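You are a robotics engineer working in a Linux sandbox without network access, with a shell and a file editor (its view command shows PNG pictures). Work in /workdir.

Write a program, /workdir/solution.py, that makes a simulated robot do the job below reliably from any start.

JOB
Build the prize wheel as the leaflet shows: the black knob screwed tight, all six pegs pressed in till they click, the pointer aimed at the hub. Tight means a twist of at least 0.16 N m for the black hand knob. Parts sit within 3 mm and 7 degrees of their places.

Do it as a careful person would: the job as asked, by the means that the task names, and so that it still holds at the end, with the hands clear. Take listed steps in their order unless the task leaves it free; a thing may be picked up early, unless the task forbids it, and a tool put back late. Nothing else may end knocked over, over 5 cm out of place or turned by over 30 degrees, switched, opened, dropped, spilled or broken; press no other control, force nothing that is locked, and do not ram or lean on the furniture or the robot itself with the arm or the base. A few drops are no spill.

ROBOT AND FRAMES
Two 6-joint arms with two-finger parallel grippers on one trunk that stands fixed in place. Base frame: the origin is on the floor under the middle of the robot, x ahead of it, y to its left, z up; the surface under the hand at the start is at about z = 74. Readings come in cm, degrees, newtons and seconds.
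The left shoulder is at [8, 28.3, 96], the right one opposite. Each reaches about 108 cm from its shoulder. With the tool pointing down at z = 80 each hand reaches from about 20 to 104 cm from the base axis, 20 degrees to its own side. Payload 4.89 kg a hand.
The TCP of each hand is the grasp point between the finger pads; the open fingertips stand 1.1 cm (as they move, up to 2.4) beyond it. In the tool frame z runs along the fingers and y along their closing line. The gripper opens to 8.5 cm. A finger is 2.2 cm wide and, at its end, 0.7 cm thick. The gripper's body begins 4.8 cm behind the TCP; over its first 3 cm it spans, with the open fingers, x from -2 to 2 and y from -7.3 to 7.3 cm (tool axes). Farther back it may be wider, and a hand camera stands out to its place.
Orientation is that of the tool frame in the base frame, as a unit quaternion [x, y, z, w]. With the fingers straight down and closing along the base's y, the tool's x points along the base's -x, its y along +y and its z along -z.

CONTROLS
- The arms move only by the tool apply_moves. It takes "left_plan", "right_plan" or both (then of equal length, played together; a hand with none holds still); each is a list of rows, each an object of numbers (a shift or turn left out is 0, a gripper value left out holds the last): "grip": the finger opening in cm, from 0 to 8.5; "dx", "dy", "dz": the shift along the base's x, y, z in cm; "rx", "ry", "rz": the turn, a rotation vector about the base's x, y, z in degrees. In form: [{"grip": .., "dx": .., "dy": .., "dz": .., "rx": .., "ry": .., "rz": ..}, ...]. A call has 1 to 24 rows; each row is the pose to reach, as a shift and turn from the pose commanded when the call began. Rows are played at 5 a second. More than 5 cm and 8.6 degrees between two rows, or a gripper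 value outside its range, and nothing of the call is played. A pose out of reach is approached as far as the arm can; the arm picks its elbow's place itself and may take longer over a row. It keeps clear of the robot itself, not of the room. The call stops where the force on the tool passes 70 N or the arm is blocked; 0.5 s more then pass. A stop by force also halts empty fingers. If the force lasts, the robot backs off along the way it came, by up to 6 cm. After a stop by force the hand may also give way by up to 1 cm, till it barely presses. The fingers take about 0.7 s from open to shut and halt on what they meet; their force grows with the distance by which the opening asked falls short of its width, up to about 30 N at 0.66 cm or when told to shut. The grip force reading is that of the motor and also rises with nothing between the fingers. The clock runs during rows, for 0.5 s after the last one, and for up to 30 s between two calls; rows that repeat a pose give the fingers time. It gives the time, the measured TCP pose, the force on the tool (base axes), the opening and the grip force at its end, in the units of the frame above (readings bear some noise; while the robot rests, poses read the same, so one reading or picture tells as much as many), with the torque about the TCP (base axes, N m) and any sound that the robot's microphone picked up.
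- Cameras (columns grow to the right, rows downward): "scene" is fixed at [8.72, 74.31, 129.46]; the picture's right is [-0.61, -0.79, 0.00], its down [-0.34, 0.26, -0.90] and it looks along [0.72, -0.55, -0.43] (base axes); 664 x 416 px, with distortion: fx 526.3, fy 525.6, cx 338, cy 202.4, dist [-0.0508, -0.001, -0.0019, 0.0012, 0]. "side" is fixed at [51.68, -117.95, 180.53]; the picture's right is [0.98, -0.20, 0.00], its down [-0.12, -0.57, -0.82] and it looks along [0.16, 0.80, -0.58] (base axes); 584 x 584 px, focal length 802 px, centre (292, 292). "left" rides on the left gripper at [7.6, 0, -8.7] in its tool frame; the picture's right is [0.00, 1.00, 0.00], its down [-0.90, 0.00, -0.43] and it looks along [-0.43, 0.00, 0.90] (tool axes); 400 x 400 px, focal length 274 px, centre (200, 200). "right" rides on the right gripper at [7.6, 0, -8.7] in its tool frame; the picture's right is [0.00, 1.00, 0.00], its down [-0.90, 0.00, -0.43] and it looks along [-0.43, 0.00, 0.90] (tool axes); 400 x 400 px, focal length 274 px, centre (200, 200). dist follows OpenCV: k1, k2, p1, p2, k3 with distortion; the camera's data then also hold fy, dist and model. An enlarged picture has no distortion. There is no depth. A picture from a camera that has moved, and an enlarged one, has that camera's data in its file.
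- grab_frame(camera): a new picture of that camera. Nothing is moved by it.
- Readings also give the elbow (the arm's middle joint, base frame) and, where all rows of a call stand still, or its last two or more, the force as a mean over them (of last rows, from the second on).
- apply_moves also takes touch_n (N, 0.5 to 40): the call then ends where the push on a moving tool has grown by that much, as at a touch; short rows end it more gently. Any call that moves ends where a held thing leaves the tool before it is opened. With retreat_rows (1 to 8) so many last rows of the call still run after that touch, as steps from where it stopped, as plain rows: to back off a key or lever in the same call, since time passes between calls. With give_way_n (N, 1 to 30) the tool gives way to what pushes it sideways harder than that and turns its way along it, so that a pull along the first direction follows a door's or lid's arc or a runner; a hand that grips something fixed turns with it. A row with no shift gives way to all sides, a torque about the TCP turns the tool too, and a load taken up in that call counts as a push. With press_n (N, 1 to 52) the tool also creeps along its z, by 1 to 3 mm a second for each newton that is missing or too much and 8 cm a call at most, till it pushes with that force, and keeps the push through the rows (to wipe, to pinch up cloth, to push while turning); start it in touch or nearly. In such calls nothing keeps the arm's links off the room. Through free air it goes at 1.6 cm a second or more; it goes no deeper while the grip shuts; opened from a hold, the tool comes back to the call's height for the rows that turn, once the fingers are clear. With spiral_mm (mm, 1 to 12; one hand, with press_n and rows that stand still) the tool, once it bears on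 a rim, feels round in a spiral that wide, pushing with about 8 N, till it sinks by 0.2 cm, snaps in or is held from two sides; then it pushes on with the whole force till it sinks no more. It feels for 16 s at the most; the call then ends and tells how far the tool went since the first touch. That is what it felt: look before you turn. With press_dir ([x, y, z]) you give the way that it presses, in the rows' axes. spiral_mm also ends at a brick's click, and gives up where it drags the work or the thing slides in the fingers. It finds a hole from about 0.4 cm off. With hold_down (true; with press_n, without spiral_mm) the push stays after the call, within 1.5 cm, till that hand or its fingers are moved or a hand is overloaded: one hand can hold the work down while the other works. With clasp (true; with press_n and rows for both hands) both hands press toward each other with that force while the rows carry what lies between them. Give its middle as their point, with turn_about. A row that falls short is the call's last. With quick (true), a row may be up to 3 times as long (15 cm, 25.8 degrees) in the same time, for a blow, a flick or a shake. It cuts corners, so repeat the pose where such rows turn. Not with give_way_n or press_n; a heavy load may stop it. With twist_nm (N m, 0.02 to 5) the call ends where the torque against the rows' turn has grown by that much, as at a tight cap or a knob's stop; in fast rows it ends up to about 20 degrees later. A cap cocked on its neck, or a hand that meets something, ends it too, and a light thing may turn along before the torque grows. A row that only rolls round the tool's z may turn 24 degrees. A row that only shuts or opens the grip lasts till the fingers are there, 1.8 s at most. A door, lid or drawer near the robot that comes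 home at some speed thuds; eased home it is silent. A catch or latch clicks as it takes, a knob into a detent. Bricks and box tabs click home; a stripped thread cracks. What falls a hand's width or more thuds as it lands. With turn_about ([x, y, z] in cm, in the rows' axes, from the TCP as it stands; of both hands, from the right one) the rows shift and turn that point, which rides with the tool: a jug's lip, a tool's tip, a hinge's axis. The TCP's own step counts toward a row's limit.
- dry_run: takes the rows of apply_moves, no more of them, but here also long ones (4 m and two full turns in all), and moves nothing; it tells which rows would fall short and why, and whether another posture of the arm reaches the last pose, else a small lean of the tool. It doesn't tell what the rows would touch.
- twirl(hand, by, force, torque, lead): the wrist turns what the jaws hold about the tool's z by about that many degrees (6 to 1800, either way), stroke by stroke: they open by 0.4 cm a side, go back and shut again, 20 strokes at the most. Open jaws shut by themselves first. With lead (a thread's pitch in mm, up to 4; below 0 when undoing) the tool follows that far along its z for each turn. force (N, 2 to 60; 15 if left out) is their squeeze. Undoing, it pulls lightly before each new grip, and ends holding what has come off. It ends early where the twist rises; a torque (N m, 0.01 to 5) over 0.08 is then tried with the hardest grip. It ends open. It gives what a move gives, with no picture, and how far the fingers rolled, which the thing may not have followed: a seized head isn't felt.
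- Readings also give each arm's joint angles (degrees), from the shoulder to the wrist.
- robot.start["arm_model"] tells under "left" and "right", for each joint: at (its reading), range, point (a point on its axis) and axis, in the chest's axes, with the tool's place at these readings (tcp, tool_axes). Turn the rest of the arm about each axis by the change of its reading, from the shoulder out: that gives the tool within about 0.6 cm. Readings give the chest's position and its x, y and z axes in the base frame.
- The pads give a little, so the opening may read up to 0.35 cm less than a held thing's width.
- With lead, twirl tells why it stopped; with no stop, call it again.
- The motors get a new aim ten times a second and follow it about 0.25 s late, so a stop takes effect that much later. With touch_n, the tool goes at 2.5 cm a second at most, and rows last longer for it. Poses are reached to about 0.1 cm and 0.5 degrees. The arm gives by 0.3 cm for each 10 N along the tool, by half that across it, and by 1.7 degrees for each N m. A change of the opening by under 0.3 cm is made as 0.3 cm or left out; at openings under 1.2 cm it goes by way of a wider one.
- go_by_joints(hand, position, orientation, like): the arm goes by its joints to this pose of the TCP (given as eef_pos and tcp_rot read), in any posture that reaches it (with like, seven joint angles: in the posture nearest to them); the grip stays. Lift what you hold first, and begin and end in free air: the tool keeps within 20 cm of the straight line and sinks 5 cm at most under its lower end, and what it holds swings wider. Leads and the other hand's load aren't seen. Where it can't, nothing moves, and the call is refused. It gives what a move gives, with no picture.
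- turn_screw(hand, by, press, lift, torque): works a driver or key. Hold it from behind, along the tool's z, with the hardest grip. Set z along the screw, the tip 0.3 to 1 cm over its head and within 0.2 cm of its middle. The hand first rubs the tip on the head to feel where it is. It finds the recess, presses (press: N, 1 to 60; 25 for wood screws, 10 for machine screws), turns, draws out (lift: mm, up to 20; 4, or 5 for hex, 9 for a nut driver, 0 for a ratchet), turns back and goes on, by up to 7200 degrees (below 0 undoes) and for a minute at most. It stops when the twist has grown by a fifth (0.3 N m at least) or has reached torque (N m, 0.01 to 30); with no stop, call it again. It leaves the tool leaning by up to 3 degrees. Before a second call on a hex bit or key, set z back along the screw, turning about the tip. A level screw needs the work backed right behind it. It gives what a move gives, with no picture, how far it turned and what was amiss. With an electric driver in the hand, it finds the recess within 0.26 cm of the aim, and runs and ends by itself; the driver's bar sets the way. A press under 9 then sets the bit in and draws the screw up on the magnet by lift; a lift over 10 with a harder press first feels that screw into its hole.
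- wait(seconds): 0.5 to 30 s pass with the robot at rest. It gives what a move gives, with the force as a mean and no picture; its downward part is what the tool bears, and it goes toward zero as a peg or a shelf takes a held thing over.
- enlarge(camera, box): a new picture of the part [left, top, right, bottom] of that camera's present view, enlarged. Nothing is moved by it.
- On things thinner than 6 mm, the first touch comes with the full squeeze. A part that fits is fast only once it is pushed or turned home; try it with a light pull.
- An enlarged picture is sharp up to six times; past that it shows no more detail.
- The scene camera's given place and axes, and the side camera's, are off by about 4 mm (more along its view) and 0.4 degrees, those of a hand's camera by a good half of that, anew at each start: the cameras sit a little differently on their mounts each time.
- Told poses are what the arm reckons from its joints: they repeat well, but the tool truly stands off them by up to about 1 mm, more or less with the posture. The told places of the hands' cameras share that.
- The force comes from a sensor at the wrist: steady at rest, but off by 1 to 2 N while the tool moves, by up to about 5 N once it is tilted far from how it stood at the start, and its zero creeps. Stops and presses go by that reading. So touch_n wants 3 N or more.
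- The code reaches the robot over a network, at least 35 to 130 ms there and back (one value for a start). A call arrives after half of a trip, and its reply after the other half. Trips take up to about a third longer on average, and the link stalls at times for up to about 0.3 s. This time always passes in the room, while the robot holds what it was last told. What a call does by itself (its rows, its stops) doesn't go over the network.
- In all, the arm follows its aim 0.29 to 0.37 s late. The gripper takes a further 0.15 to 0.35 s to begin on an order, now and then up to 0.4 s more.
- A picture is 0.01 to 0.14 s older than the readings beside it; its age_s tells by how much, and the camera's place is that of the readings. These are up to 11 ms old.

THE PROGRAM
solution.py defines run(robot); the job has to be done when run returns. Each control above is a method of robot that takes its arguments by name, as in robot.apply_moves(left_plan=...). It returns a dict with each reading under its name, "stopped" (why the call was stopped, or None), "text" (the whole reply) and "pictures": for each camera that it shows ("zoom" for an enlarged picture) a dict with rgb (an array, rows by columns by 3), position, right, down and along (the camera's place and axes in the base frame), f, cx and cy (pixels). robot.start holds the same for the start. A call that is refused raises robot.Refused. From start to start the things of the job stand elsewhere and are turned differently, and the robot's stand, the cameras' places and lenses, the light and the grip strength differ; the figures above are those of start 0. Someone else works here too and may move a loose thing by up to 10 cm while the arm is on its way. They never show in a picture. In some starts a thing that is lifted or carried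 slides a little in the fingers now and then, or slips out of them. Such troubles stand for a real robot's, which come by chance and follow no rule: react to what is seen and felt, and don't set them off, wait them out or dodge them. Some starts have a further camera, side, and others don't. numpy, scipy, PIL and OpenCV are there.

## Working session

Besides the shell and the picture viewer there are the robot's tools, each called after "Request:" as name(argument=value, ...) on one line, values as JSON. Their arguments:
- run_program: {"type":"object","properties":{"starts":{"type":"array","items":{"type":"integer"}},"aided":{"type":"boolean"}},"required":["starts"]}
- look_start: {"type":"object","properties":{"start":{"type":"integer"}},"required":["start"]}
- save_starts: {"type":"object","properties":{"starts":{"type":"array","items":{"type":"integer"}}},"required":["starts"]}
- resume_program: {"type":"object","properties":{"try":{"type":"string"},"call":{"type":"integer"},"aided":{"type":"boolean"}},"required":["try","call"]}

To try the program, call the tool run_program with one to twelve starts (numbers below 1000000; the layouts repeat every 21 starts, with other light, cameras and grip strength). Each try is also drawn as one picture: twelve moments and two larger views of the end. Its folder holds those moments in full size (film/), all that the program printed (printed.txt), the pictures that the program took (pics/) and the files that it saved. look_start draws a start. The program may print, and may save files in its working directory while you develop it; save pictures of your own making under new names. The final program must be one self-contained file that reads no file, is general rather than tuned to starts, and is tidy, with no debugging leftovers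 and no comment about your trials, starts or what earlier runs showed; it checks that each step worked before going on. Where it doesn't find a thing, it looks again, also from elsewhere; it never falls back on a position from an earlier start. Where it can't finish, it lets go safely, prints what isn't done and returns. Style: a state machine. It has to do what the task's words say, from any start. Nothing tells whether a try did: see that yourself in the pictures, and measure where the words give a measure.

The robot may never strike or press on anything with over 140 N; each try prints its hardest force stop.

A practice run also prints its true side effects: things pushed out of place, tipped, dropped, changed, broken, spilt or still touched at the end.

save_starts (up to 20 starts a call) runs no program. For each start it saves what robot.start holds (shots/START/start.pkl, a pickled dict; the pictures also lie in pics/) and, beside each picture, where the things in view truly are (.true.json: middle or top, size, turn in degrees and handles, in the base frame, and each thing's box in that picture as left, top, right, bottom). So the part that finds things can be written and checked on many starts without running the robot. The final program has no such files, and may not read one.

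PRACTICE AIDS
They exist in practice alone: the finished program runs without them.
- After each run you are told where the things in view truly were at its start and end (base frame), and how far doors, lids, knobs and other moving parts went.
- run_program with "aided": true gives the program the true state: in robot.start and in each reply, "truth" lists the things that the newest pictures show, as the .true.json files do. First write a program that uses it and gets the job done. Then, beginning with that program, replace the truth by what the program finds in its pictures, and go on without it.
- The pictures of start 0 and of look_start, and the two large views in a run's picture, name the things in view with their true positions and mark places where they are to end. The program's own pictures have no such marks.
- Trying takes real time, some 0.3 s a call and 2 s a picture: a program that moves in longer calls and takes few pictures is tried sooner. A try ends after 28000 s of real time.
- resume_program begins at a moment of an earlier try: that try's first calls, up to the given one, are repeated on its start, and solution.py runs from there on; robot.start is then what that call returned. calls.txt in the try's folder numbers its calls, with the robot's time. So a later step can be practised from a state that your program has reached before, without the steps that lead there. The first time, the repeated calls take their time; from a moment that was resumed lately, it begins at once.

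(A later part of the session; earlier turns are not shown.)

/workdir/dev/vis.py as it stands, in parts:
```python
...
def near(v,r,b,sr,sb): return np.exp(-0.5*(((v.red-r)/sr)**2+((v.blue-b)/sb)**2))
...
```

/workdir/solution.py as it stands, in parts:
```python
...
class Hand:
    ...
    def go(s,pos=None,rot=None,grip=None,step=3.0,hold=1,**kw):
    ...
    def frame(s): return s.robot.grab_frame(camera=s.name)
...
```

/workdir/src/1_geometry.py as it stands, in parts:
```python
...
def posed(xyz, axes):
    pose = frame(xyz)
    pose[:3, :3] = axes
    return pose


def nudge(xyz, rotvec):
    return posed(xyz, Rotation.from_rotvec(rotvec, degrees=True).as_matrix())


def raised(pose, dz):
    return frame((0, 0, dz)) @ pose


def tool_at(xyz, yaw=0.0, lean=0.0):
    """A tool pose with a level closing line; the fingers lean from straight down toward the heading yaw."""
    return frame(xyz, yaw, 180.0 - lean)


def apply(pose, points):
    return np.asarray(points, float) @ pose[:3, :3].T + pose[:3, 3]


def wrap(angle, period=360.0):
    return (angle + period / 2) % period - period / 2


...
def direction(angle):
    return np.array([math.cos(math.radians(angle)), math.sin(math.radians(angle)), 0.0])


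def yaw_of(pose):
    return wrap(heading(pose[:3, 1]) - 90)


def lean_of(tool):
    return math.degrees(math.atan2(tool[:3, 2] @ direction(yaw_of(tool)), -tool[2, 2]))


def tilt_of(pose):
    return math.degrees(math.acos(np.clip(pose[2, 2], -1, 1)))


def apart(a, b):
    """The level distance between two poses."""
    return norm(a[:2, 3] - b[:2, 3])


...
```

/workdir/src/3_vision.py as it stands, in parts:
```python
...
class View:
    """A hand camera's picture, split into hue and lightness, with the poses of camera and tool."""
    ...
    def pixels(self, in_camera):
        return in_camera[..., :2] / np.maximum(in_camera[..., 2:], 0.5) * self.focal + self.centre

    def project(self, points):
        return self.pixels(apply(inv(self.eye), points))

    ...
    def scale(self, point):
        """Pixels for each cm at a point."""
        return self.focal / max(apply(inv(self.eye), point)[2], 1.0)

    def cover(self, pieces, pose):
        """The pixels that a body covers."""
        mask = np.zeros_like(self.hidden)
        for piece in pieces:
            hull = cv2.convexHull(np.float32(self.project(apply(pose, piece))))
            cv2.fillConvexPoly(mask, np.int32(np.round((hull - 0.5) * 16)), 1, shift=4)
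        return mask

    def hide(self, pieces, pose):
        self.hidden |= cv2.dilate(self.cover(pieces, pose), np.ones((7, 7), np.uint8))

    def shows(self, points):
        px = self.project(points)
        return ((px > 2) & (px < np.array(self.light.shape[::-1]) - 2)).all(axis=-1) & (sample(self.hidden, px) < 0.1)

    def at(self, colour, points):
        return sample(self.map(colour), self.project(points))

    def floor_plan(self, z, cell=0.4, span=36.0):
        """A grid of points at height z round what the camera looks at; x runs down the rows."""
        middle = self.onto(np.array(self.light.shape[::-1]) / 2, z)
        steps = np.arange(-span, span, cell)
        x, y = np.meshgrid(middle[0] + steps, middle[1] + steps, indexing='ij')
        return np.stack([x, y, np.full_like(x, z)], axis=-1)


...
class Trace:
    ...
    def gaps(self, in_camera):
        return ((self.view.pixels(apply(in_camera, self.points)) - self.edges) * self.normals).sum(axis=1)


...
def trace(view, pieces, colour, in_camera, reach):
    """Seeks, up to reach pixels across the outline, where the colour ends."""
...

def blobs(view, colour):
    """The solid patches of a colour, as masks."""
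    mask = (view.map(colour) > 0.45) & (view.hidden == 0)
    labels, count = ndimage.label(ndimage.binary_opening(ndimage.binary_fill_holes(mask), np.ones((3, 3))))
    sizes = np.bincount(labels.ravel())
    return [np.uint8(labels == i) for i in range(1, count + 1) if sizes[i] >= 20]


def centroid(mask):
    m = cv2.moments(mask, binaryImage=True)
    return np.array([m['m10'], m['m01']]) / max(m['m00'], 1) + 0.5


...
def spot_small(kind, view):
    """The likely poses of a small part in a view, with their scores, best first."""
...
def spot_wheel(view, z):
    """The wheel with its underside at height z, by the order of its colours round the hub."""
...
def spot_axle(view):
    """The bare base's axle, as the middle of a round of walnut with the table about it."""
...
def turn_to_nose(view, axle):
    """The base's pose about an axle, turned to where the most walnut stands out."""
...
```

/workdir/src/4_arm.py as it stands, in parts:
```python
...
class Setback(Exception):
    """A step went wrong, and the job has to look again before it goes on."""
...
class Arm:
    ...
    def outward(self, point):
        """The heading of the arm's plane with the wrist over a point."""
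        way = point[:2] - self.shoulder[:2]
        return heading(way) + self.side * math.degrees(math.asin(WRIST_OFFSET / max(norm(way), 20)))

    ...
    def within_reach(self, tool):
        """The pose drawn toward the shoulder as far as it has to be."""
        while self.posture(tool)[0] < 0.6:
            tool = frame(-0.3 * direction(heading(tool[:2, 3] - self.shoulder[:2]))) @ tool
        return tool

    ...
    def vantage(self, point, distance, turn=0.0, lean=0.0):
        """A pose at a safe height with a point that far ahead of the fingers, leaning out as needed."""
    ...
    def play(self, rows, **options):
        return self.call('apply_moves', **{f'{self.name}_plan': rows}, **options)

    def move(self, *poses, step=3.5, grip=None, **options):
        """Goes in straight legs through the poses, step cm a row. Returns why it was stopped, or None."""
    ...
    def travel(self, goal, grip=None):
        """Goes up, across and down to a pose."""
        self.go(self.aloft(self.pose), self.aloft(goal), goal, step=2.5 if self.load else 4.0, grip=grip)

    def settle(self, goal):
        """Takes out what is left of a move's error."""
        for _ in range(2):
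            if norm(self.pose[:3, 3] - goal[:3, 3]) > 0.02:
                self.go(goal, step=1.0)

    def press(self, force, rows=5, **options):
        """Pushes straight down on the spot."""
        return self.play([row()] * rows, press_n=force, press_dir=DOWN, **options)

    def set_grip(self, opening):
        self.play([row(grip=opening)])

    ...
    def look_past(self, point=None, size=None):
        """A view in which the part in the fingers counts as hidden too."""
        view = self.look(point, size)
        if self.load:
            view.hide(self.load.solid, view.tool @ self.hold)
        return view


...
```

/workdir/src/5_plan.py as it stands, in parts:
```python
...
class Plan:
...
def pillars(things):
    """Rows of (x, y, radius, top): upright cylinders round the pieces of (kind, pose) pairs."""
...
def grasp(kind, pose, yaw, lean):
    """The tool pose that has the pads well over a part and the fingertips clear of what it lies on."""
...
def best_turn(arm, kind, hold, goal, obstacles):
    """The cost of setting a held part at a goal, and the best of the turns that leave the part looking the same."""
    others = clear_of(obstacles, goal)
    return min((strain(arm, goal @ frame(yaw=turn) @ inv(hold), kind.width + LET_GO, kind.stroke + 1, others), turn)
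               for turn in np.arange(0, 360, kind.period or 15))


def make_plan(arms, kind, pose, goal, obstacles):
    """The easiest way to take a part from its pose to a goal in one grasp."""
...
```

```bash
cd /workdir; cat > src/6_bench.py <<'E'
# ---------------------------------------------------------------------------- what stands where

@dataclass(eq=False)
class Step:
    kind: Kind
    offset: np.ndarray      # the seat, from the wheel for a peg and from the base otherwise
    hover: float            # from this high over the seat the camera sees past the part
    marks: list = None      # outlines at the seat, in its frame


@dataclass(eq=False)
class Sighting:
    kind: Kind
    pose: np.ndarray
    score: float


def leaflet():
    def under(kind, depth):
        return [([piece - (0, 0, depth) for piece in pieces], colour) for pieces, colour in kind.marks]
    return [Step(DISC, frame((0, 0, BASE_TOP)), 7.0),
            Step(WHEEL, frame((0, 0, WHEEL_SEAT)), 7.0),
            Step(WASHER, frame((0, 0, HUB_TOP)), 4.0),
            Step(KNOB, frame((0, 0, KNOB_SEAT)), 4.5, under(WASHER, KNOB_SEAT - HUB_TOP)),
            *(Step(PEG, frame(HOLE_RING * direction(a) + (0, 0, WHEEL_FACE - WHEEL_SEAT)), 4.0, PEG_HOLE) for a in range(0, 360, 60)),
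            Step(POST, frame((SOCKET, 0, BASE_TOP)), 4.6, POST_HOLE),
            Step(POINTER, frame((SOCKET, 0, POST_SHOULDER)), 6.0, under(POST, POST_SHOULDER - BASE_TOP))]


class Bench:
    """The base with what is built on it, and the loose parts as they were last seen."""

    def __init__(self):
        self.base, self.wheel = None, None
        self.todo, self.built, self.loose = leaflet(), [], []

    def seat(self, step):
        return (self.wheel if step.kind is PEG else self.base) @ step.offset

    def obstacles(self):
        fitted = [(step.kind, self.seat(step)) for step in self.built]
        return pillars([(BASE, self.base)] + fitted + [(part.kind, part.pose) for part in self.loose])

    def sightings(self, kind):
        return [part for part in self.loose if part.kind is kind]

    def can_lie(self, kind, pose):
        """Whether a loose part can be at a pose: not in the air beside the base, and not a fitted part."""
        level = pose[2, 3]
        if level in (BASE_TOP, WHEEL_FACE) and (self.base is None or apart(pose, self.base) > 13):
            return False
        if level == WHEEL_FACE and self.wheel is None:
            return False
        return all(apart(pose, self.seat(step)) > 1.5 for step in self.built if step.kind is kind)

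    def spot(self, kind, view):
        found = spot_wheel(view, 0.0) if kind is WHEEL else spot_small(kind, view)
        return [Sighting(kind, pose, score) for pose, score in found if self.can_lie(kind, pose)]

    def scan(self, view):
        """Notes the loose parts in a view, and forgets those that are no longer there."""
        for kind in {step.kind for step in self.todo}:
            seen = self.spot(kind, view)
            for old in self.sightings(kind):
                in_view = view.shows(apply(old.pose, kind.points)).mean() > 0.9
                if in_view or any(apart(old.pose, new.pose) < kind.radius + 1 for new in seen):
                    self.loose.remove(old)
            self.loose += seen

    def spot_base(self, view):
        """Finds the base anew in a view; tells whether it is there."""
        found = spot_axle(view) if self.wheel is None else spot_wheel(view, WHEEL_SEAT)
        for pose, _ in found:
            if self.wheel is not None:
                self.wheel = pose
            self.base = turn_to_nose(view, pose)
        return bool(found)

    def track(self, view, slack):
        """Corrects the poses of base and wheel from a view; tells whether they fit it."""
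        wheel, good = self.wheel, True
        if wheel is not None:
            wheel, quality = refine(WHEEL.marks, [view], wheel, slack)
            good = quality > 0.5
            view.hide(WHEEL.solid, wheel)
        base, quality = refine(BASE.marks, [view], self.base, slack)
        if good and quality > 0.5:
            self.base, self.wheel = base, wheel
            return True
        return False


E
cat > src/7_job.py <<'E'
# ---------------------------------------------------------------------------- the job

STATIONS = ((75, 36), (76, -18), (78, 8), (88, 45), (88, 15), (88, -15), (62, -15), (62, 15), (62, 45), (75, 62), (75, -42))
CALIBRATION_VIEWS = ((0, 0, (0, 0, 16)), (65, 0, (3, 4, 9)), (30, 25, (-1, -3, 12)),
                     (-30, -15, (5, 4, 12)), (-65, 0, (3, -4, 9)), (0, 0, (0, 0, 6)))     # turn, lean, where in the tool frame
KNOB_TORQUE = 0.25          # N m
MAX_SETBACKS = 8            # in one step


class State(enum.Enum):
    SURVEY = enum.auto()
    CALIBRATE = enum.auto()
    CHOOSE = enum.auto()
    FIND = enum.auto()
    PICK = enum.auto()
    SET_DOWN = enum.auto()
    AIM = enum.auto()
    INSERT = enum.auto()
    TIGHTEN = enum.auto()
    CLICK = enum.auto()
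    CHECK = enum.auto()
    RECOVER = enum.auto()
    LEAVE = enum.auto()
    DONE = enum.auto()


class Job:
    """The state machine: each state is the method of its name and returns the next state."""

    def __init__(self, robot):
        self.arms = [Arm(robot, 'left'), Arm(robot, 'right')]
        self.arm = self.arms[0]         # the arm at work
        self.bench = Bench()
        self.step = None                # the step in hand
        self.part = None                # the loose part chosen for it
        self.rest = None                # where that part is set down on its way, if it takes two grasps
        self.goal = None                # where the held part is to go
        self.setbacks = 0

    def run(self):
        state = State.SURVEY
        while state is not State.DONE:
            try:
                state = getattr(self, state.name.lower())()
            except Setback as trouble:
                print(f'{state.name.lower()}: {trouble}')
                self.setbacks += 1
                state = State.RECOVER if self.setbacks <= MAX_SETBACKS else State.LEAVE if state is not State.LEAVE else State.DONE

    # ------------------------------------------------------------------------ helpers

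    def park(self, arm):
        spot = np.array([44.0, 46.0 * arm.side, 26.0])
        if norm(arm.pose[:3, 3] - spot) > 3:
            arm.travel(tool_at(spot, arm.outward(spot)))

    def use(self, arm):
        """Gives the table to one arm."""
        self.park(self.arms[arm is self.arms[0]])
        self.arm = arm
        return arm

    def nearest_arm(self, point):
        return min(self.arms, key=lambda arm: norm(arm.shoulder[:2] - point[:2]))

    def search(self, found):
        """Looks over the table from one place after another until found() holds."""
        for x, y in STATIONS:
            if found():
                return
            arm = self.use(self.nearest_arm(np.array([x, y])))
            arm.travel(arm.vantage(np.array([x, y, 0.0]), 23))
            view = arm.look_past()
            if self.bench.base is None:
                self.bench.spot_base(view)
            self.bench.scan(view)
        if not found():
            raise Setback('something is nowhere to be seen')

    def measure_base(self):
        """Measures the base from above with the arm at work, and seeks it if it has moved."""
        arm, bench = self.arm, self.bench
        for _ in range(3):
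            arm.travel(arm.vantage(bench.base[:3, 3], 21))
            if bench.track(arm.look_past(), 0.8):
                return
            if not bench.spot_base(arm.look_past()):
                break
        raise Setback('the base is not where it was')

    def inspect(self, part):
        """Looks closely at a loose part and corrects its pose; forgets it if it isn't there."""
        kind, bench = part.kind, self.bench
        view = self.arm.look(apply(part.pose, kind.waist), 2 * kind.radius + 6)
        guesses = [new.pose for new in bench.spot(kind, view) if apart(new.pose, part.pose) < 3]
        for guess in guesses:
            pose, quality = refine(kind.marks, [view], guess, 0.4, turn=30 * bool(kind.period))
            if quality > 0.5:
                part.pose, part.score = pose, 1.0
                return
        bench.loose.remove(part)
        raise Setback(f'the {kind.name} is not where it was')

    def check_hold(self):
        """Makes sure that the part is still in the fingers and finds how it sits there."""
        arm = self.arm
        kind = arm.load
        if abs(arm.opening - kind.width) > 0.4:
            arm.load = None
            raise Setback(f'the {kind.name} is not in the fingers')
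        view = arm.look(apply(arm.pose @ arm.hold, kind.waist), 2 * kind.radius + 3)
        return refine_hold(kind, view, arm.hold)

    def gap(self):
        """How far the held part is above its goal."""
        return (self.arm.pose @ self.arm.hold)[2, 3] - self.goal[2, 3]

    def release(self):
        arm = self.arm
        kind = arm.load
        arm.set_grip(kind.width + LET_GO)
        arm.load = None
        arm.go(arm.within_reach(raised(arm.pose, kind.top + 0.3)), step=1.0)

    # ------------------------------------------------------------------------ states

    def survey(self):
        bench = self.bench
        self.search(lambda: bench.base is not None and all(bench.sightings(step.kind) for step in bench.todo))
        return State.CALIBRATE

    def calibrate(self):
        """Finds how each camera sits on its hand, and the table's height, from several views of a round part."""
        for arm in reversed(self.arms):
            if arm.calibrated:
                continue
            rounds = [part for part in self.bench.loose if not part.kind.period]
            part = min(rounds, key=lambda p: max(norm(p.pose[:2, 3] - arm.shoulder[:2]), 75) - 20 * p.score - p.kind.radius)
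            self.use(arm).travel(arm.vantage(part.pose[:3, 3], 16))
            self.inspect(part)
            middle, views = apply(part.pose, part.kind.waist), []
            for turn, lean, spot in CALIBRATION_VIEWS:
                arm.go(arm.within_reach(tool_at(middle, arm.outward(middle) + turn, lean) @ frame(-np.array(spot))))
                views.append(arm.look(middle, 2 * part.kind.radius + 3.5))
            mount, pose, quality = fit_mount(part.kind, views, part.pose)
            if quality < 0.7:
                raise Setback(f'the {arm.name} camera could not be calibrated')
            arm.mount, arm.calibrated = mount, True
            arm.table += pose[2, 3] - part.pose[2, 3]
        self.measure_base()
        return State.CHOOSE

    def choose(self):
        """Takes the next step; of the holes, the farthest comes first, so that no peg stands in the hand's way."""
        todo = self.bench.todo
        if not todo:
            return State.LEAVE
        alike = [step for step in todo if step.kind is todo[0].kind]
        self.step = max(alike, key=lambda step: norm(self.bench.seat(step)[:2, 3] - self.arms[0].shoulder[:2]))
        return State.FIND

    def find(self):
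        """Chooses the part and the hand, and looks at the part from near."""
        kind, bench = self.step.kind, self.bench
        self.search(lambda: bench.sightings(kind))
        seat, obstacles = bench.seat(self.step), bench.obstacles()
        plans = {part: make_plan(self.arms, kind, part.pose, seat, obstacles) for part in bench.sightings(kind)}
        self.part = min(plans, key=lambda part: min(plans[part].cost, 12) - 25 * part.score)
        plan, self.rest = plans[self.part], None
        if plan.arm is None:
            plan, self.rest = self.plan_rest(seat, obstacles)
        arm = self.use(plan.arm)
        point = self.part.pose[:3, 3]
        arm.travel(arm.vantage(point, 12 + kind.radius / 2, wrap(plan.yaw - arm.outward(point)), plan.lean / 2), grip=kind.width + JAW_GAP)
        self.inspect(self.part)
        return State.PICK

    def plan_rest(self, seat, obstacles):
        """A free place on the table from which the part can go on to its seat, and the plan that takes it there."""
        kind, pose = self.part.kind, self.part.pose
        arm = self.arm
        arm.travel(arm.vantage(self.bench.base[:3, 3] - (12, 0, 0), 24))
        best = Plan(), None
        for spot in free_spots(arm.look(), kind.width / 2 + 2.6)[:6]:
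            for yaw in range(0, kind.period or 1, 30):
                rest = frame((*spot, -kind.bottom), yaw)
                plan = make_plan(self.arms, kind, pose, rest, obstacles)
                plan.cost += make_plan(self.arms, kind, rest, seat, obstacles).cost if plan.arm else 0
                if plan.cost < best[0].cost:
                    best = plan, rest
        if best[1] is None:
            self.bench.loose.remove(self.part)
            raise Setback(f'no hand can take the {kind.name} where it is')
        return best

    def pick(self):
        arm, part, kind = self.arm, self.part, self.part.kind
        goal = self.bench.seat(self.step) if self.rest is None else self.rest
        plan = make_plan([arm], kind, part.pose, goal, self.bench.obstacles())
        if plan.arm is None:
            raise Setback(f'the {arm.name} hand cannot take the {kind.name} after all')
        above = kind.top - kind.tips + 0.5
        arm.travel(arm.within_reach(raised(grasp(kind, part.pose, plan.yaw, plan.lean), above + 1.5)))
        before = yaw_of(part.pose)
        self.inspect(part)
        tool = grasp(kind, part.pose, plan.yaw + (wrap(yaw_of(part.pose) - before, kind.period) if kind.grips else 0), plan.lean)
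        arm.go(raised(tool, above), step=1.0)
        arm.go(tool, step=0.5, touch_n=8)
        arm.settle(tool)
        arm.set_grip(0)
        self.bench.loose.remove(part)
        arm.load, arm.hold = kind, inv(arm.pose) @ part.pose
        arm.hold[1, 3] = 0
        self.check_hold()
        arm.go(raised(arm.pose, 0.8 - kind.bottom), step=0.4)
        return State.AIM if self.rest is None else State.SET_DOWN

    def set_down(self):
        arm = self.arm
        kind = arm.load
        self.goal = self.rest @ frame(yaw=best_turn(arm, kind, arm.hold, self.rest, self.bench.obstacles())[1])
        arm.travel(arm.within_reach(raised(self.goal @ inv(arm.hold), 1.5)))
        self.check_hold()
        arm.move(raised(self.goal @ inv(arm.hold), -0.05), step=0.4, touch_n=5)
        if self.gap() > 0.3:
            raise Setback(f'the {kind.name} met something on its way down')
        self.release()
        self.bench.loose.append(Sighting(kind, self.goal, 1.0))
        return State.FIND

    def aim(self):
        """Carries the part over its seat and measures both."""
        arm, step, bench = self.arm, self.step, self.bench
        kind = step.kind
        cost, turn = best_turn(arm, kind, arm.hold, bench.seat(step), bench.obstacles())
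        arm.travel(arm.within_reach(raised(bench.seat(step) @ frame(yaw=turn) @ inv(arm.hold), step.hover)))
        self.check_hold()
        if not bench.track(arm.look_past(), 0.6):
            raise Setback('the base is not where it was')
        seat = bench.seat(step)
        if step.marks:
            seat, quality = refine(step.marks, [arm.look_past(seat[:3, 3], 5)], seat, 0.25, turn=0)
            if quality < 0.4:
                raise Setback(f'the seat of the {kind.name} is not to be seen')
        self.goal = seat @ frame(yaw=turn)
        return State.INSERT

    def insert(self):
        arm, kind = self.arm, self.step.kind
        tool = self.goal @ inv(arm.hold)
        arm.go(raised(tool, kind.stroke + 0.4), step=1.0)
        arm.settle(raised(tool, kind.stroke + 0.4))
        arm.move(raised(tool, -0.05), step=0.25, touch_n=6)
        print('GAP', self.gap())
        if kind is KNOB:
            return State.TIGHTEN
        if self.gap() > 0.1:
            arm.press(25 if kind is PEG else 15, rows=8)
            print('GAP', self.gap())
        if self.gap() > 0.2:
            raise Setback(f'the {kind.name} does not go home')
        self.release()
        return State.CHECK

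    def tighten(self):
        arm = self.arm
        for _ in range(4):
            arm.call('twirl', hand=arm.name, by=1800, force=20, torque=KNOB_TORQUE, lead=THREAD_PITCH)
            print('GAP', self.gap())
            if arm.reading['stopped']:
                break
        self.release()
        return State.CHECK

    def check(self):
        step, bench = self.step, self.bench
        if step.kind is WHEEL:
            bench.wheel = bench.seat(step)
        bench.todo.remove(step)
        bench.built.append(step)
        self.measure_base()
        self.setbacks = 0
        return State.CHOOSE

    def recover(self):
        return State.LEAVE

    def leave(self):
        for arm in self.arms:
            self.park(arm)
        if self.bench.todo:
            print('not done:', ', '.join(step.kind.name for step in self.bench.todo))
        return State.DONE


def run(robot):
    Job(robot).run()
E
python3 - <<'E'
v='/workdir/src/3_vision.py'
s=open(v).read()
i=s.index('def blobs')
s=s[:i]+'''def refine_hold(kind, view, hold):
    """Corrects a held part's pose in the tool frame: it can slide and pitch between the pads."""
    waist = apply(hold, kind.waist)

    def moved(v):
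        return nudge(waist + (v[0], 0, v[1]), (0, v[2], 0)) @ frame(-waist) @ hold @ frame(yaw=v[3])
    spread = (0.5, 0.3, 3.0, 10.0 if kind is WHEEL else 1e-4)
    values, quality = fit(kind.marks, [view], lambda v, _: inv(view.eye) @ view.tool @ moved(v), spread, int(0.25 * view.scale(apply(view.tool, waist))))
    return moved(values), quality


def fit_mount(kind, views, pose):
    """The camera's pose on its hand and a resting part's pose that agree with all views, and how well they do."""
    pieces = kind.marks[0][0]
    mount = inv(views[0].tool) @ views[0].eye
    spread = np.array([5, 5, 5, 0.5, 0.5, 1.0, 1, 1, 1])

    def place(v, view):
        return inv(view.tool @ mount @ nudge(v[3:6], v[6:])) @ frame(v[:3]) @ pose
    pairs = []
    for view in views:
        expected = centroid(view.cover(pieces, pose))
        patches = [centroid(mask) for mask in blobs(view, kind.blob) if mask.sum() > 0.3 * view.cover(pieces, pose).sum()]
        shift = min(patches, key=lambda c: norm(c - expected), default=expected) - expected
        pairs.append((view, view.project(pose[:3, 3]) + shift))
    values = least_squares(lambda v: np.concatenate([(view.pixels(place(v, view)[:3, 3]) - px) / 4 for view, px in pairs] + [v / spread]),
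                           np.zeros(9), loss='soft_l1').x
    values, quality = fit(kind.marks, views, place, spread, 18, values)
    return mount @ nudge(values[3:6], values[6:]), frame(values[:3]) @ pose, quality


'''+s[i:]
s+='''def free_spots(view, radius):
    """Places with bare table that far all round, the roomiest and nearest first."""
    grid = view.floor_plan(0.0)
    free = (view.at(cloth, grid) > 0.2) & view.shows(grid)
    room = 0.4 * ndimage.distance_transform_edt(np.pad(ndimage.binary_closing(free), 1))[1:-1, 1:-1]
    points, room = grid[::5, ::5, :2].reshape(-1, 2), room[::5, ::5].ravel()
    order = np.argsort(0.2 * (points[:, 0] + np.abs(points[:, 1])) - np.minimum(room, radius + 2))
    return [points[i] for i in order if room[i] > radius]


'''
open(v,'w').write(s)
E
cat > dev/footer.py <<'E'


# ======================= development logging =======================
import time as _time, traceback as _tb, pickle as _pk, sys as _sys
np.set_printoptions(precision=2, suppress=True, linewidth=220)
_S = {'n': 0, 'truth': {}, 'pic': 0}
def _p(pose): return '[%.2f %.2f %.2f y%.1f t%.1f]' % (*pose[:3, 3], yaw_of(pose), tilt_of(pose))
def _t(pose): return '[%.2f %.2f %.2f y%.1f l%.1f]' % (*pose[:3, 3], yaw_of(pose), lean_of(pose))
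_call = Arm.call
def call(self, control, **a):
    r = _call(self, control, **a); _S['n'] += 1; R = self.reading
    extra = [l for l in R['text'].split('\n') if l.strip() and not l.startswith(('left_', 'right_', 'chest', 'time_s', 'left joints', 'right joints', 'stopped in', 'truth'))]
    o = {k: v for k, v in a.items() if not k.endswith('_plan') and k != 'press_dir'}
    print('   #%d t%.0f %s %s %s F%s T%s o%.2f %s %s' % (_S['n'], R['time_s'], self.name[0], o or '', _t(self.pose), self.force, R[self.name + '_torque'], self.opening, ('STOP ' + r[:150]) if r else '', extra or ''))
    return r
Arm.call = call
_View = View.__init__
def vinit(self, picture, *a):
    _View(self, picture, *a); self.rgb = picture['rgb']; _S['n'] += 1; self.n = _S['n']
    self.raw = ({k: picture[k] for k in ('rgb', 'f', 'cx', 'cy')}, *a)
    _S.setdefault('views', {})[self.n] = self
View.__init__ = vinit
_look = Arm.look
def look(self, *a):
    v = _look(self, *a)
    _pk.dump((v.raw, self.opening, self.load and self.load.name, self.hold), open('v%04d.pkl' % v.n, 'wb'))
    return v
Arm.look = look
_fit = fit
def fit(marks, views, place, spread, reach=12, values=None):
    v, q = _fit(marks, views, place, spread, reach, values)
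    for view in views:
        im = cv2.resize(np.uint8(255 * (view.rgb / 255.) ** .75), None, fx=1.5, fy=1.5, interpolation=cv2.INTER_CUBIC)
        for pieces, colour in marks:
            t = trace(view, pieces, colour, place(v, view), 3); px = view.pixels(apply(place(v, view), t.points)); g = t.gaps(place(v, view))
            for p, w, gg in zip(px, t.weights, g): cv2.circle(im, tuple(np.int32(p * 1.5)), 1, (0, 255, 0) if w > .5 and abs(gg) < 2 else (255, 0, 0), -1)
        _S['pic'] += 1; cv2.imwrite('f%04d_%03d_%s_%02d.jpg' % (view.n, _S['pic'], marks[0][1].__name__, q * 99), im[..., ::-1])
    print('      fit v%d %s q%.2f' % (views[0].n, marks[0][1].__name__, q), v)
    return v, q
_refine = refine
def refine(*a, **k):
    p, q = _refine(*a, **k); print('        ->', _p(p)); return p, q
def _wrap(name):
    f = getattr(Job, name)
    def g(self):
        print('== %s %s  cpu %.0f' % (name, self.step.kind.name if self.step else '', _time.process_time()))
        r = f(self)
        if name == 'survey': print('   base', _p(self.bench.base)); [print('   ', s.kind.name, _p(s.pose), '%.2f' % s.score) for s in self.bench.loose]
        if name == 'calibrate': print('   tables', [a.table for a in self.arms])
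        return r
    setattr(Job, name, g)
for _s in State:
    if hasattr(Job, _s.name.lower()): _wrap(_s.name.lower())
def run(robot):
    try:
        Job(robot).run()
    except Exception:
        print(_tb.format_exc())
E
cat > build.sh <<'E'
#!/bin/bash
# build.sh [final]
cd /workdir; cat src/[1-9]_*.py > solution.py
[ "$1" = final ] || cat dev/footer.py >> solution.py
python3 -c "import ast;ast.parse(open('/workdir/solution.py').read())" && wc -l solution.py
E
chmod +x build.sh; ./build.sh
```

```text
1275 solution.py
```

Request:
run_program(starts=[7])

```text
start 7: the program ran to its end; ended at 120 s after 84 calls; force stops 0; side effects: wheel disc is still touched; picture: runs/007_start7/film.png
truly, at the start (base frame, cm): walnut wheel base middle [80.5, -1.0, 77.6], turned -96.0 degrees; white bearing disc middle [74.6, 37.6, 74.4], turned -179.0 degrees; rainbow wheel middle [91.2, 30.7, 75.4], turned -140.0 degrees; thick brass washer middle [88.5, -26.5, 76.3], turned -90.0 degrees; square pointer post middle [88.5, -16.3, 77.3], turned -90.0 degrees; red pointer middle [88.1, -21.5, 76.6], turned 0.0 degrees; white wheel peg middle [71.2, -18.4, 76.2], turned -90.0 degrees; white wheel peg middle [75.8, -18.4, 76.2], turned -90.0 degrees; white wheel peg middle [71.2, -23.0, 76.2], turned -90.0 degrees; white wheel peg middle [75.8, -23.0, 76.2], turned -90.0 degrees; white wheel peg middle [71.2, -27.6, 76.2], turned -90.0 degrees; white wheel peg middle [75.8, -27.6, 76.2], turned -90.0 degrees; black hand knob middle [65.0, -5.4, 75.3], turned -46.0 degrees
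truly, at the end (base frame, cm): walnut wheel base middle [75.8, 3.7, 77.6], turned -97.0 degrees; white bearing disc middle [76.0, 5.5, 76.4], turned 147.0 degrees; rainbow wheel middle [44.0, 46.0, 98.1], turned -80.0 degrees; thick brass washer middle [88.5, -26.5, 76.3], turned -90.0 degrees; square pointer post middle [88.5, -16.3, 77.3], turned -90.0 degrees; red pointer middle [88.1, -21.5, 76.6], turned 0.0 degrees; white wheel peg middle [71.2, -18.4, 76.2], turned -90.0 degrees; white wheel peg middle [75.8, -18.4, 76.2], turned -90.0 degrees; white wheel peg middle [71.2, -23.0, 76.2], turned -90.0 degrees; white wheel peg middle [75.8, -23.0, 76.2], turned -90.0 degrees; white wheel peg middle [71.2, -27.6, 76.2], turned -90.0 degrees; white wheel peg middle [75.8, -27.6, 76.2], turned -90.0 degrees; black hand knob middle [65.0, -5.4, 75.3], turned -46.0 degrees; orange candy cup middle [77.5, 55.0, 75.7], turned -90.0 degrees
ut q1.00 [-0.02 -0.   -0.    0.    0.   -0.14]
        -> [76.03 5.50 -0.00 y-96.5 t0.0]
== choose disc  cpu 4
== find wheel  cpu 4
   #64 t90 l  [90.86 30.71 16.36 y-30.3 l-0.0] F[-0.6  0.2 -0.4] T[-0.03, -0.08, 0.0] o4.47  
      fit v65 painted q0.96 [ 0.11  0.22  0.   -0.   -0.    0.27]
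        -> [91.24 30.76 0.00 y-140.2 t0.0]
== pick wheel  cpu 4
   #66 t92 l  [91.22 30.76 7.13 y-30.3 l-0.1] F[-0.1  0.2  0.5] T[-0.05, -0.03, 0.01] o4.47  
      fit v67 painted q0.93 [-0.19  0.21  0.   -0.   -0.    1.62]
        -> [91.23 30.75 0.00 y-140.1 t0.0]
   #68 t93 l  [91.23 30.77 5.54 y-29.7 l0.4] F[-0.1 -0.2  0.7] T[0.0, 0.01, 0.0] o4.47  
   #69 t95 l {'touch_n': 8} [91.26 30.78 3.46 y-29.8 l-0.4] F[-0.3  0.4  0.4] T[-0.07, -0.04, 0.0] o4.47  
   #70 t96 l  [91.20 30.68 3.54 y-30.1 l0.1] F[-0.1  0.3  0.5] T[-0.06, -0.03, 0.01] o4.47  
   #71 t97 l  [91.20 30.81 3.40 y-30.1 l0.1] F[-0.1 -0.2  0. ] T[0.02, -0.03, 0.02] o4.47  
   #72 t99 l  [91.25 30.82 3.39 y-30.1 l0.0] F[-0.6  0.4  1.1] T[0.22, -0.1, 0.01] o3.31  
      fit v73 painted q0.92 [-0.06  0.02 -0.04  0.14]
   #74 t100 l  [91.25 30.80 4.18 y-30.1 l0.0] F[ 0.2  0.1 -1.6] T[-0.04, 0.05, 0.01] o3.31  
== aim wheel  cpu 4
   #75 t104 l  [75.97 5.45 13.26 y13.4 l-0.1] F[ 0.1  0.1 -1. ] T[-0.03, 0.01, 0.0] o3.31  
      fit v76 painted q0.93 [-0.05  0.03 -0.07  0.23]
      fit v77 walnut q0.85 [ 0.14 -0.06 -0.    0.    0.   -0.56]
        -> [76.17 5.45 -0.00 y-97.0 t0.0]
== insert wheel  cpu 4
   #78 t106 l  [76.16 5.55 10.97 y13.4 l0.0] F[-0.3 -0.3 -1.9] T[0.02, -0.05, 0.01] o3.31  
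   #79 t108 l  [76.14 5.33 10.98 y12.9 l-0.1] F[ 0.   0.1 -1.9] T[-0.02, 0.0, 0.0] o3.31  
   #80 t109 l  [76.19 5.49 11.01 y12.9 l0.5] F[ 0.1 -0.3 -1.8] T[0.02, 0.0, 0.01] o3.31  
   #81 t111 l {'touch_n': 6} [76.21 5.47 9.56 y12.9 l0.5] F[-0.8 -0.5 -0.3] T[0.05, -0.11, 0.01] o3.31 STOP stopped in row 9 (left hand): the force on the tool changed by as much as was asked; the commanded pose now lies on the row's line, as far along as th 
GAP 3.370086543087588
   #82 t113 l {'press_n': 15} [76.10 5.50 7.96 y12.7 l0.1] F[-6.1  0.7  9.9] T[0.06, -0.02, 0.02] o3.28  
GAP 1.7699163764849235
insert: the wheel does not go home
== recover wheel  cpu 4
== leave wheel  cpu 4
   #83 t118 l  [51.34 36.75 22.66 y23.4 l0.2] F[-0.1 -0.3 -2.3] T[0.04, -0.03, 0.01] o3.28  
   #84 t120 l  [44.01 46.05 26.03 y26.3 l-0.1] F[-0.6 -0.1 -1.9] T[0.01, -0.1, 0.02] o3.28  
not done: wheel, washer, knob, peg, peg, peg, peg, peg, peg, post, pointer
```

```bash
cd /workdir; cut -c1-230 runs/007_start7/printed.txt | head -100; tail -30 runs/007_start7/calls.txt | cut -c1-300
```

```text
== survey   cpu 1
   #1 t2 r  [44.00 -46.00 25.99 y-26.6 l0.2] F[-0.6  0.1 -0.4] T[-0.01, -0.1, 0.02] o8.53  
   #2 t5 l  [75.03 36.03 23.03 y6.1 l-0.0] F[-0.1 -0.6  0.1] T[0.06, -0.03, 0.0] o8.53  
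   #4 t8 l  [44.01 45.95 25.96 y26.7 l0.2] F[0.6 0.3 0. ] T[-0.05, 0.08, 0.0] o8.53  
   #5 t11 r  [75.94 -17.99 22.98 y8.5 l-0.2] F[-0.5 -0.7 -0.3] T[0.09, -0.06, 0.02] o8.53  
   base [79.99 -1.92 0.00 y64.0 t0.0]
    wheel [90.86 30.73 0.00 y-140.3 t0.0] 0.67
    washer [68.49 52.22 0.00 y0.0 t0.0] 0.55
    disc [74.54 37.53 0.00 y0.0 t0.0] 0.99
    disc [110.79 21.64 0.00 y0.0 t0.0] 0.73
    washer [88.36 -26.22 2.05 y0.0 t0.0] 0.75
    pointer [88.39 -21.26 2.05 y0.0 t0.0] 0.86
    post [88.23 -16.13 2.05 y10.0 t0.0] 0.69
    peg [75.78 -18.14 1.55 y0.0 t0.0] 0.92
    peg [71.17 -22.71 1.55 y0.0 t0.0] 0.91
    peg [75.73 -27.34 1.55 y0.0 t0.0] 0.90
    peg [71.18 -18.14 1.55 y0.0 t0.0] 0.89
    peg [75.76 -22.75 1.55 y0.0 t0.0] 0.89
    peg [71.16 -27.30 1.55 y0.0 t0.0] 0.88
    knob [65.12 -5.29 0.00 y10.0 t0.0] 0.93
== calibrate   cpu 2
   #7 t13 r  [75.89 -18.13 17.59 y8.4 l-0.2] F[-0.3 -0.9 -0.7] T[0.11, -0.02, 0.03] o8.53  
      fit v8 white q1.00 [-0. -0. -0.  0. -0. -0.]
        -> [75.78 -18.16 1.55 y-0.0 t0.0]
   #9 t14 r  [75.70 -18.21 18.75 y8.5 l0.4] F[ 0.4 -0.1 -0.7] T[0.0, 0.07, -0.01] o8.53  
   #11 t17 r  [80.51 -16.37 11.70 y73.6 l-0.2] F[-0.8 -0.6  0.3] T[0.1, -0.13, -0.02] o8.53  
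   #13 t19 r  [69.19 -19.57 13.11 y38.6 l25.1] F[-1.9 -0.1 -0.3] T[0.03, -0.26, -0.07] o8.53  
   #15 t22 r  [81.67 -24.78 12.97 y-21.7 l-15.1] F[-1.  -1.7 -1.5] T[0.23, -0.07, -0.05] o8.53  
   #17 t24 r  [80.79 -18.44 11.73 y-56.8 l0.2] F[ 0.1 -0.3  0.2] T[0.05, 0.0, 0.03] o8.53  
   #19 t27 r  [75.78 -18.18 8.69 y8.6 l0.1] F[ 0.8 -0.2  0. ] T[0.04, 0.14, 0.04] o8.53  
      fit v10 white q0.89 [ 0.04 -0.25  0.03 -0.24  0.04 -0.23  0.01  0.02 -0.26]
   #21 t32 r  [44.04 -45.91 25.99 y-26.6 l-0.5] F[ 0.   0.  -0.7] T[0.0, -0.01, -0.01] o8.53  
   #22 t34 l  [74.47 37.52 16.00 y7.6 l-0.3] F[-0.5  0.1 -0.3] T[-0.03, -0.07, 0.0] o8.53  
      fit v23 white q0.97 [-0.04  0.   -0.   -0.    0.   -0.  ]
        -> [74.49 37.55 -0.00 y-0.0 t0.0]
   #24 t36 l  [74.56 37.56 16.54 y7.6 l0.2] F[ 0.   0.7 -0.5] T[-0.13, -0.02, 0.0] o8.53  
   #26 t38 l  [79.12 39.28 9.50 y72.4 l-0.1] F[-0.2  0.4  0.1] T[-0.08, -0.02, 0.0] o8.53  
   #28 t40 l  [68.02 36.22 10.96 y37.5 l24.9] F[-0.2  0.4 -0.7] T[0.02, -0.09, -0.06] o8.53  
   #30 t44 l  [80.23 30.84 10.76 y-22.5 l-15.0] F[ 0.   0.2 -0.1] T[-0.05, 0.03, 0.02] o8.53  
   #32 t46 l  [79.47 37.20 9.51 y-57.3 l0.2] F[ 0.4 -0.1  0.2] T[0.01, 0.03, 0.0] o8.53  
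   #34 t49 l  [74.54 37.57 6.52 y7.6 l-0.0] F[-0.1  0.2 -0.1] T[-0.03, 0.0, -0.01] o8.53  
      fit v25 white q0.95 [ 0.12  0.11  0.01  0.04  0.18 -0.07  0.05  0.15 -0.12]
   #36 t53 l  [79.93 -2.02 20.95 y-21.7 l0.1] F[-0.6  0.2  0. ] T[-0.04, -0.06, 0.0] o8.53  
      fit v37 walnut q0.08 [  0.51   0.97  -0.     0.    -0.   -11.35]
        -> [80.51 -0.94 -0.00 y52.7 t0.0]
   #39 t54 l  [76.19 5.18 21.06 y-18.1 l0.1] F[ 0.3 -0.1 -0.5] T[0.0, 0.05, -0.01] o8.53  
      fit v40 walnut q1.00 [-0.14  0.36 -0.    0.    0.   -0.5 ]
        -> [76.04 5.50 -0.00 y-96.5 t0.0]
   tables [np.float64(74.01443461563309), np.float64(74.03444290571444)]
== choose   cpu 3
== find disc  cpu 3
   #41 t57 l  [74.52 37.55 13.29 y14.7 l-0.4] F[-0.1  0.2  0. ] T[-0.04, -0.02, 0.01] o6.44  
      fit v42 white q0.97 [-0.05 -0.01  0.    0.   -0.   -0.  ]
        -> [74.63 37.67 0.00 y-0.0 t0.0]
== pick disc  cpu 3
   #43 t59 l  [74.64 37.68 4.79 y15.1 l0.1] F[-0.5  0.   0.2] T[-0.02, -0.08, 0.02] o6.44  
      fit v44 white q0.97 [-0.09 -0.01  0.    0.   -0.   -0.  ]
        -> [74.62 37.67 0.00 y-0.0 t0.0]
   #45 t60 l  [74.64 37.67 3.30 y15.1 l0.1] F[-0.4  0.   0.6] T[-0.02, -0.05, 0.02] o6.44  
   #46 t62 l {'touch_n': 8} [74.57 37.69 2.14 y15.1 l-0.5] F[0.4 0.4 0.3] T[-0.07, 0.04, 0.01] o6.44  
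   #47 t63 l  [74.68 37.72 2.14 y15.1 l0.1] F[0.2 0.2 0.1] T[-0.04, 0.02, 0.01] o6.44  
   #48 t64 l  [74.61 37.58 2.15 y15.1 l0.1] F[ 0.1  0.2 -0.3] T[-0.05, 0.02, 0.01] o6.44  
   #49 t66 l  [74.61 37.59 2.16 y15.1 l0.1] F[ 0.   0.2 -0.5] T[-0.04, 0.0, 0.0] o5.13  
      fit v50 white q0.98 [-0.03  0.08 -0.7  -0.  ]
   #51 t68 l  [74.63 37.57 2.95 y15.1 l0.1] F[-0.1 -0.7  0. ] T[0.09, -0.04, 0.01] o5.13  
== aim disc  cpu 3
   #52 t72 l  [75.96 5.55 11.07 y-21.7 l0.1] F[-0.2  0.4 -0.3] T[-0.07, -0.05, 0.02] o5.08  
      fit v53 white q0.48 [-0.2  -0.11  4.77 -0.  ]
      fit v54 walnut q0.99 [ 0.    0.01 -0.    0.    0.    0.15]
        -> [76.05 5.50 -0.00 y-96.4 t0.0]
== insert disc  cpu 4
   #55 t74 l  [76.07 5.46 9.80 y-21.0 l-0.0] F[-0.1  0.4  0. ] T[-0.08, -0.03, 0.03] o5.08  
   #56 t75 l  [75.98 5.56 9.81 y-21.6 l0.4] F[0.2 0.  0. ] T[0.0, 0.03, 0.01] o5.08  
   #57 t76 l  [76.00 5.54 9.73 y-21.0 l-0.0] F[-0.3  0.1  0.1] T[-0.02, -0.04, 0.01] o5.08  
   #58 t81 l {'touch_n': 6} [76.01 5.52 4.81 y-21.6 l-0.0] F[-0.3  0.   0.3] T[-0.03, -0.03, 0.01] o5.08  
   #59 t82 l {'touch_n': 6} [76.01 5.53 4.14 y-21.0 l0.3] F[-0.6 -0.2  0. ] T[0.02, -0.11, 0.0] o5.08  
GAP -0.01983613982500554
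   #60 t84 l  [76.01 5.53 4.15 y-21.0 l0.3] F[-0.4  0.   0.1] T[-0.02, -0.06, 0.0] o5.80  
   #61 t85 l  [76.07 5.52 5.28 y-21.0 l0.4] F[-0.2  0.2 -0.5] T[-0.05, -0.03, -0.01] o5.80  
== check disc  cpu 4
   #62 t87 l  [76.05 5.51 20.97 y-17.8 l-0.1] F[0.4 0.2 0.4] T[-0.06, 0.05, -0.02] o5.80  
      fit v63 walnut q1.00 [-0.02 -0.   -0.    0.    0.   -0.14]
        -> [76.03 5.50 -0.00 y-96.5 t0.0]
== choose disc  cpu 4
== find wheel  cpu 4
   #64 t90 l  [90.86 30.71 16.36 y-30.3 l-0.0] F[-0.6  0.2 -0.4] T[-0.03, -0.08, 0.0] o4.47  
      fit v65 painted q0.96 [ 0.11  0.22  0.   -0.   -0.    0.27]
        -> [91.24 30.76 0.00 y-140.2 t0.0]
== pick wheel  cpu 4
   #66 t92 l  [91.22 30.76 7.13 y-30.3 l-0.1] F[-0.1  0.2  0.5] T[-0.05, -0.03, 0.01] o4.47  
      fit v67 painted q0.93 [-0.19  0.21  0.   -0.   -0.    1.62]
        -> [91.23 30.75 0.00 y-140.1 t0.0]
   #68 t93 l  [91.23 30.77 5.54 y-29.7 l0.4] F[-0.1 -0.2  0.7] T[0.0, 0.01, 0.0] o4.47  
   #69 t95 l {'touch_n': 8} [91.26 30.78 3.46 y-29.8 l-0.4] F[-0.3  0.4  0.4] T[-0.07, -0.04, 0.0] o4.47  
   #70 t96 l  [91.20 30.68 3.54 y-30.1 l0.1] F[-0.1  0.3  0.5] T[-0.06, -0.03, 0.01] o4.47  
   #71 t97 l  [91.20 30.81 3.40 y-30.1 l0.1] F[-0.1 -0.2  0. ] T[0.02, -0.03, 0.02] o4.47  
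   #72 t99 l  [91.25 30.82 3.39 y-30.1 l0.0] F[-0.6  0.4  1.1] T[0.22, -0.1, 0.01] o3.31  
      fit v73 painted q0.92 [-0.06  0.02 -0.04  0.14]
   #74 t100 l  [91.25 30.80 4.18 y-30.1 l0.0] F[ 0.2  0.1 -1.6] T[-0.04, 0.05, 0.01] o3.31  
== aim wheel  cpu 4
55 74.0 s apply_moves
56 75.1 s apply_moves
57 76.2 s apply_moves
58 81.0 s apply_moves
59 82.5 s apply_moves
60 83.8 s apply_moves
61 85.1 s apply_moves
62 87.0 s apply_moves
63 87.1 s grab_frame
64 89.7 s apply_moves
65 89.8 s enlarge
66 91.5 s apply_moves
67 91.6 s enlarge
68 93.1 s apply_moves
69 95.0 s apply_moves
70 96.2 s apply_moves
71 97.3 s apply_moves
72 98.8 s apply_moves
73 98.9 s enlarge
74 100.2 s apply_moves
75 104.5 s apply_moves
76 104.6 s enlarge
77 104.8 s grab_frame
78 106.3 s apply_moves
79 107.5 s apply_moves
80 108.6 s apply_moves
81 111.0 s apply_moves
82 113.3 s apply_moves
83 118.3 s apply_moves
84 120.2 s apply_moves
```

View /workdir/runs/007_start7/film.png

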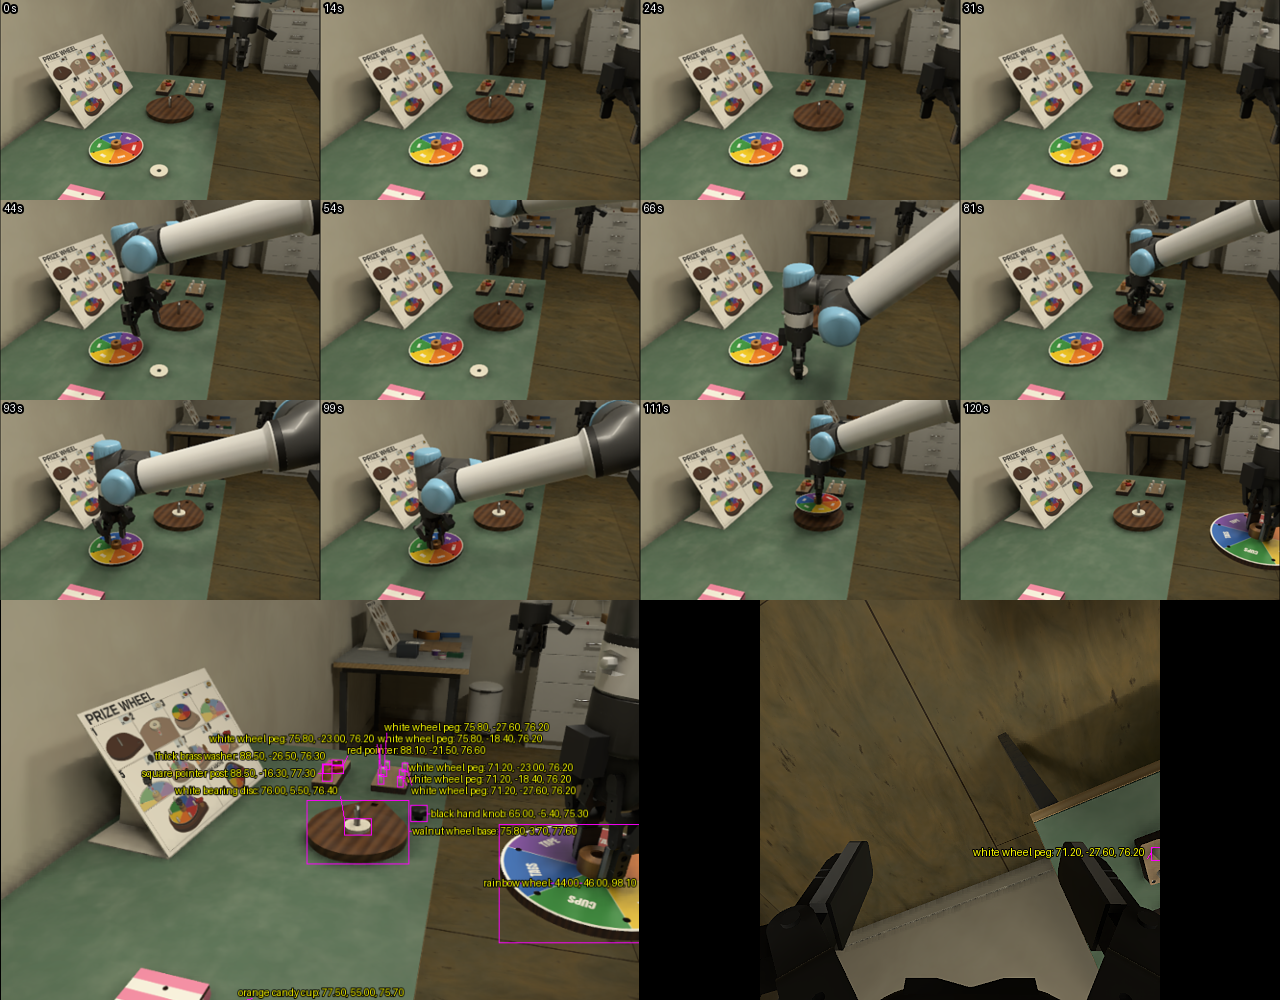

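```bash
cd /workdir; cat src/[1-4]_*.py > solution.py; cat >> solution.py <<'E'
def run(robot):
    np.set_printoptions(precision=2, suppress=True, linewidth=220)
    a=Arm(robot,'left'); cmd=a.pose
    def step(d=(0,0,0),r=(0,0,0),n=1,hold=0,**kw):
        nonlocal cmd
        rows=[row(np.array(d)*i/n,Rotation.from_rotvec(np.array(r)*i/n,degrees=True).as_matrix()) for i in list(range(1,n+1))+[n]*hold]
        a.play(rows,**kw)
        cmd=posed(cmd[:3,3]+d,Rotation.from_rotvec(r,degrees=True).as_matrix()@cmd[:3,:3])
        p=a.pose
        print(d,r,n,hold,kw,'err',p[:3,3]-cmd[:3,3],Rotation.from_matrix(p[:3,:3]@cmd[:3,:3].T).as_rotvec(degrees=True),a.reading['left_joint angles'])
    step((20,0,-12),n=8,hold=1)
    for i in range(3): step()
    step(hold=6)
    for d in (0.05,0.05,0.05,-0.05,-0.05,-0.05,0.2,-0.2,1,-1): step((d,0,0))
    for d in (0.05,0.05,-0.05,-0.05,0.2,-0.2,1,-1): step((0,d,0))
    for d in (-0.05,-0.05,0.05,0.05,-1,-1,-1,1,1,1): step((0,0,d))
    for d in (0.2,0.2,-0.2,-0.2,2,-2): step(r=(0,0,d))
    for d in (0.2,0.2,-0.2,-0.2,2,-2): step(r=(0,d,0))
    for d in (-2,-2,2,2): step((0,0,d),n=8,hold=3)
    for d in (-2,-2,2,2): step((0,0,d),n=8,hold=1,touch_n=6)
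    for i in range(3):
        a.call('wait',seconds=1); print(a.pose[:3,3]-cmd[:3,3])
E
```

```text
(no output)
```

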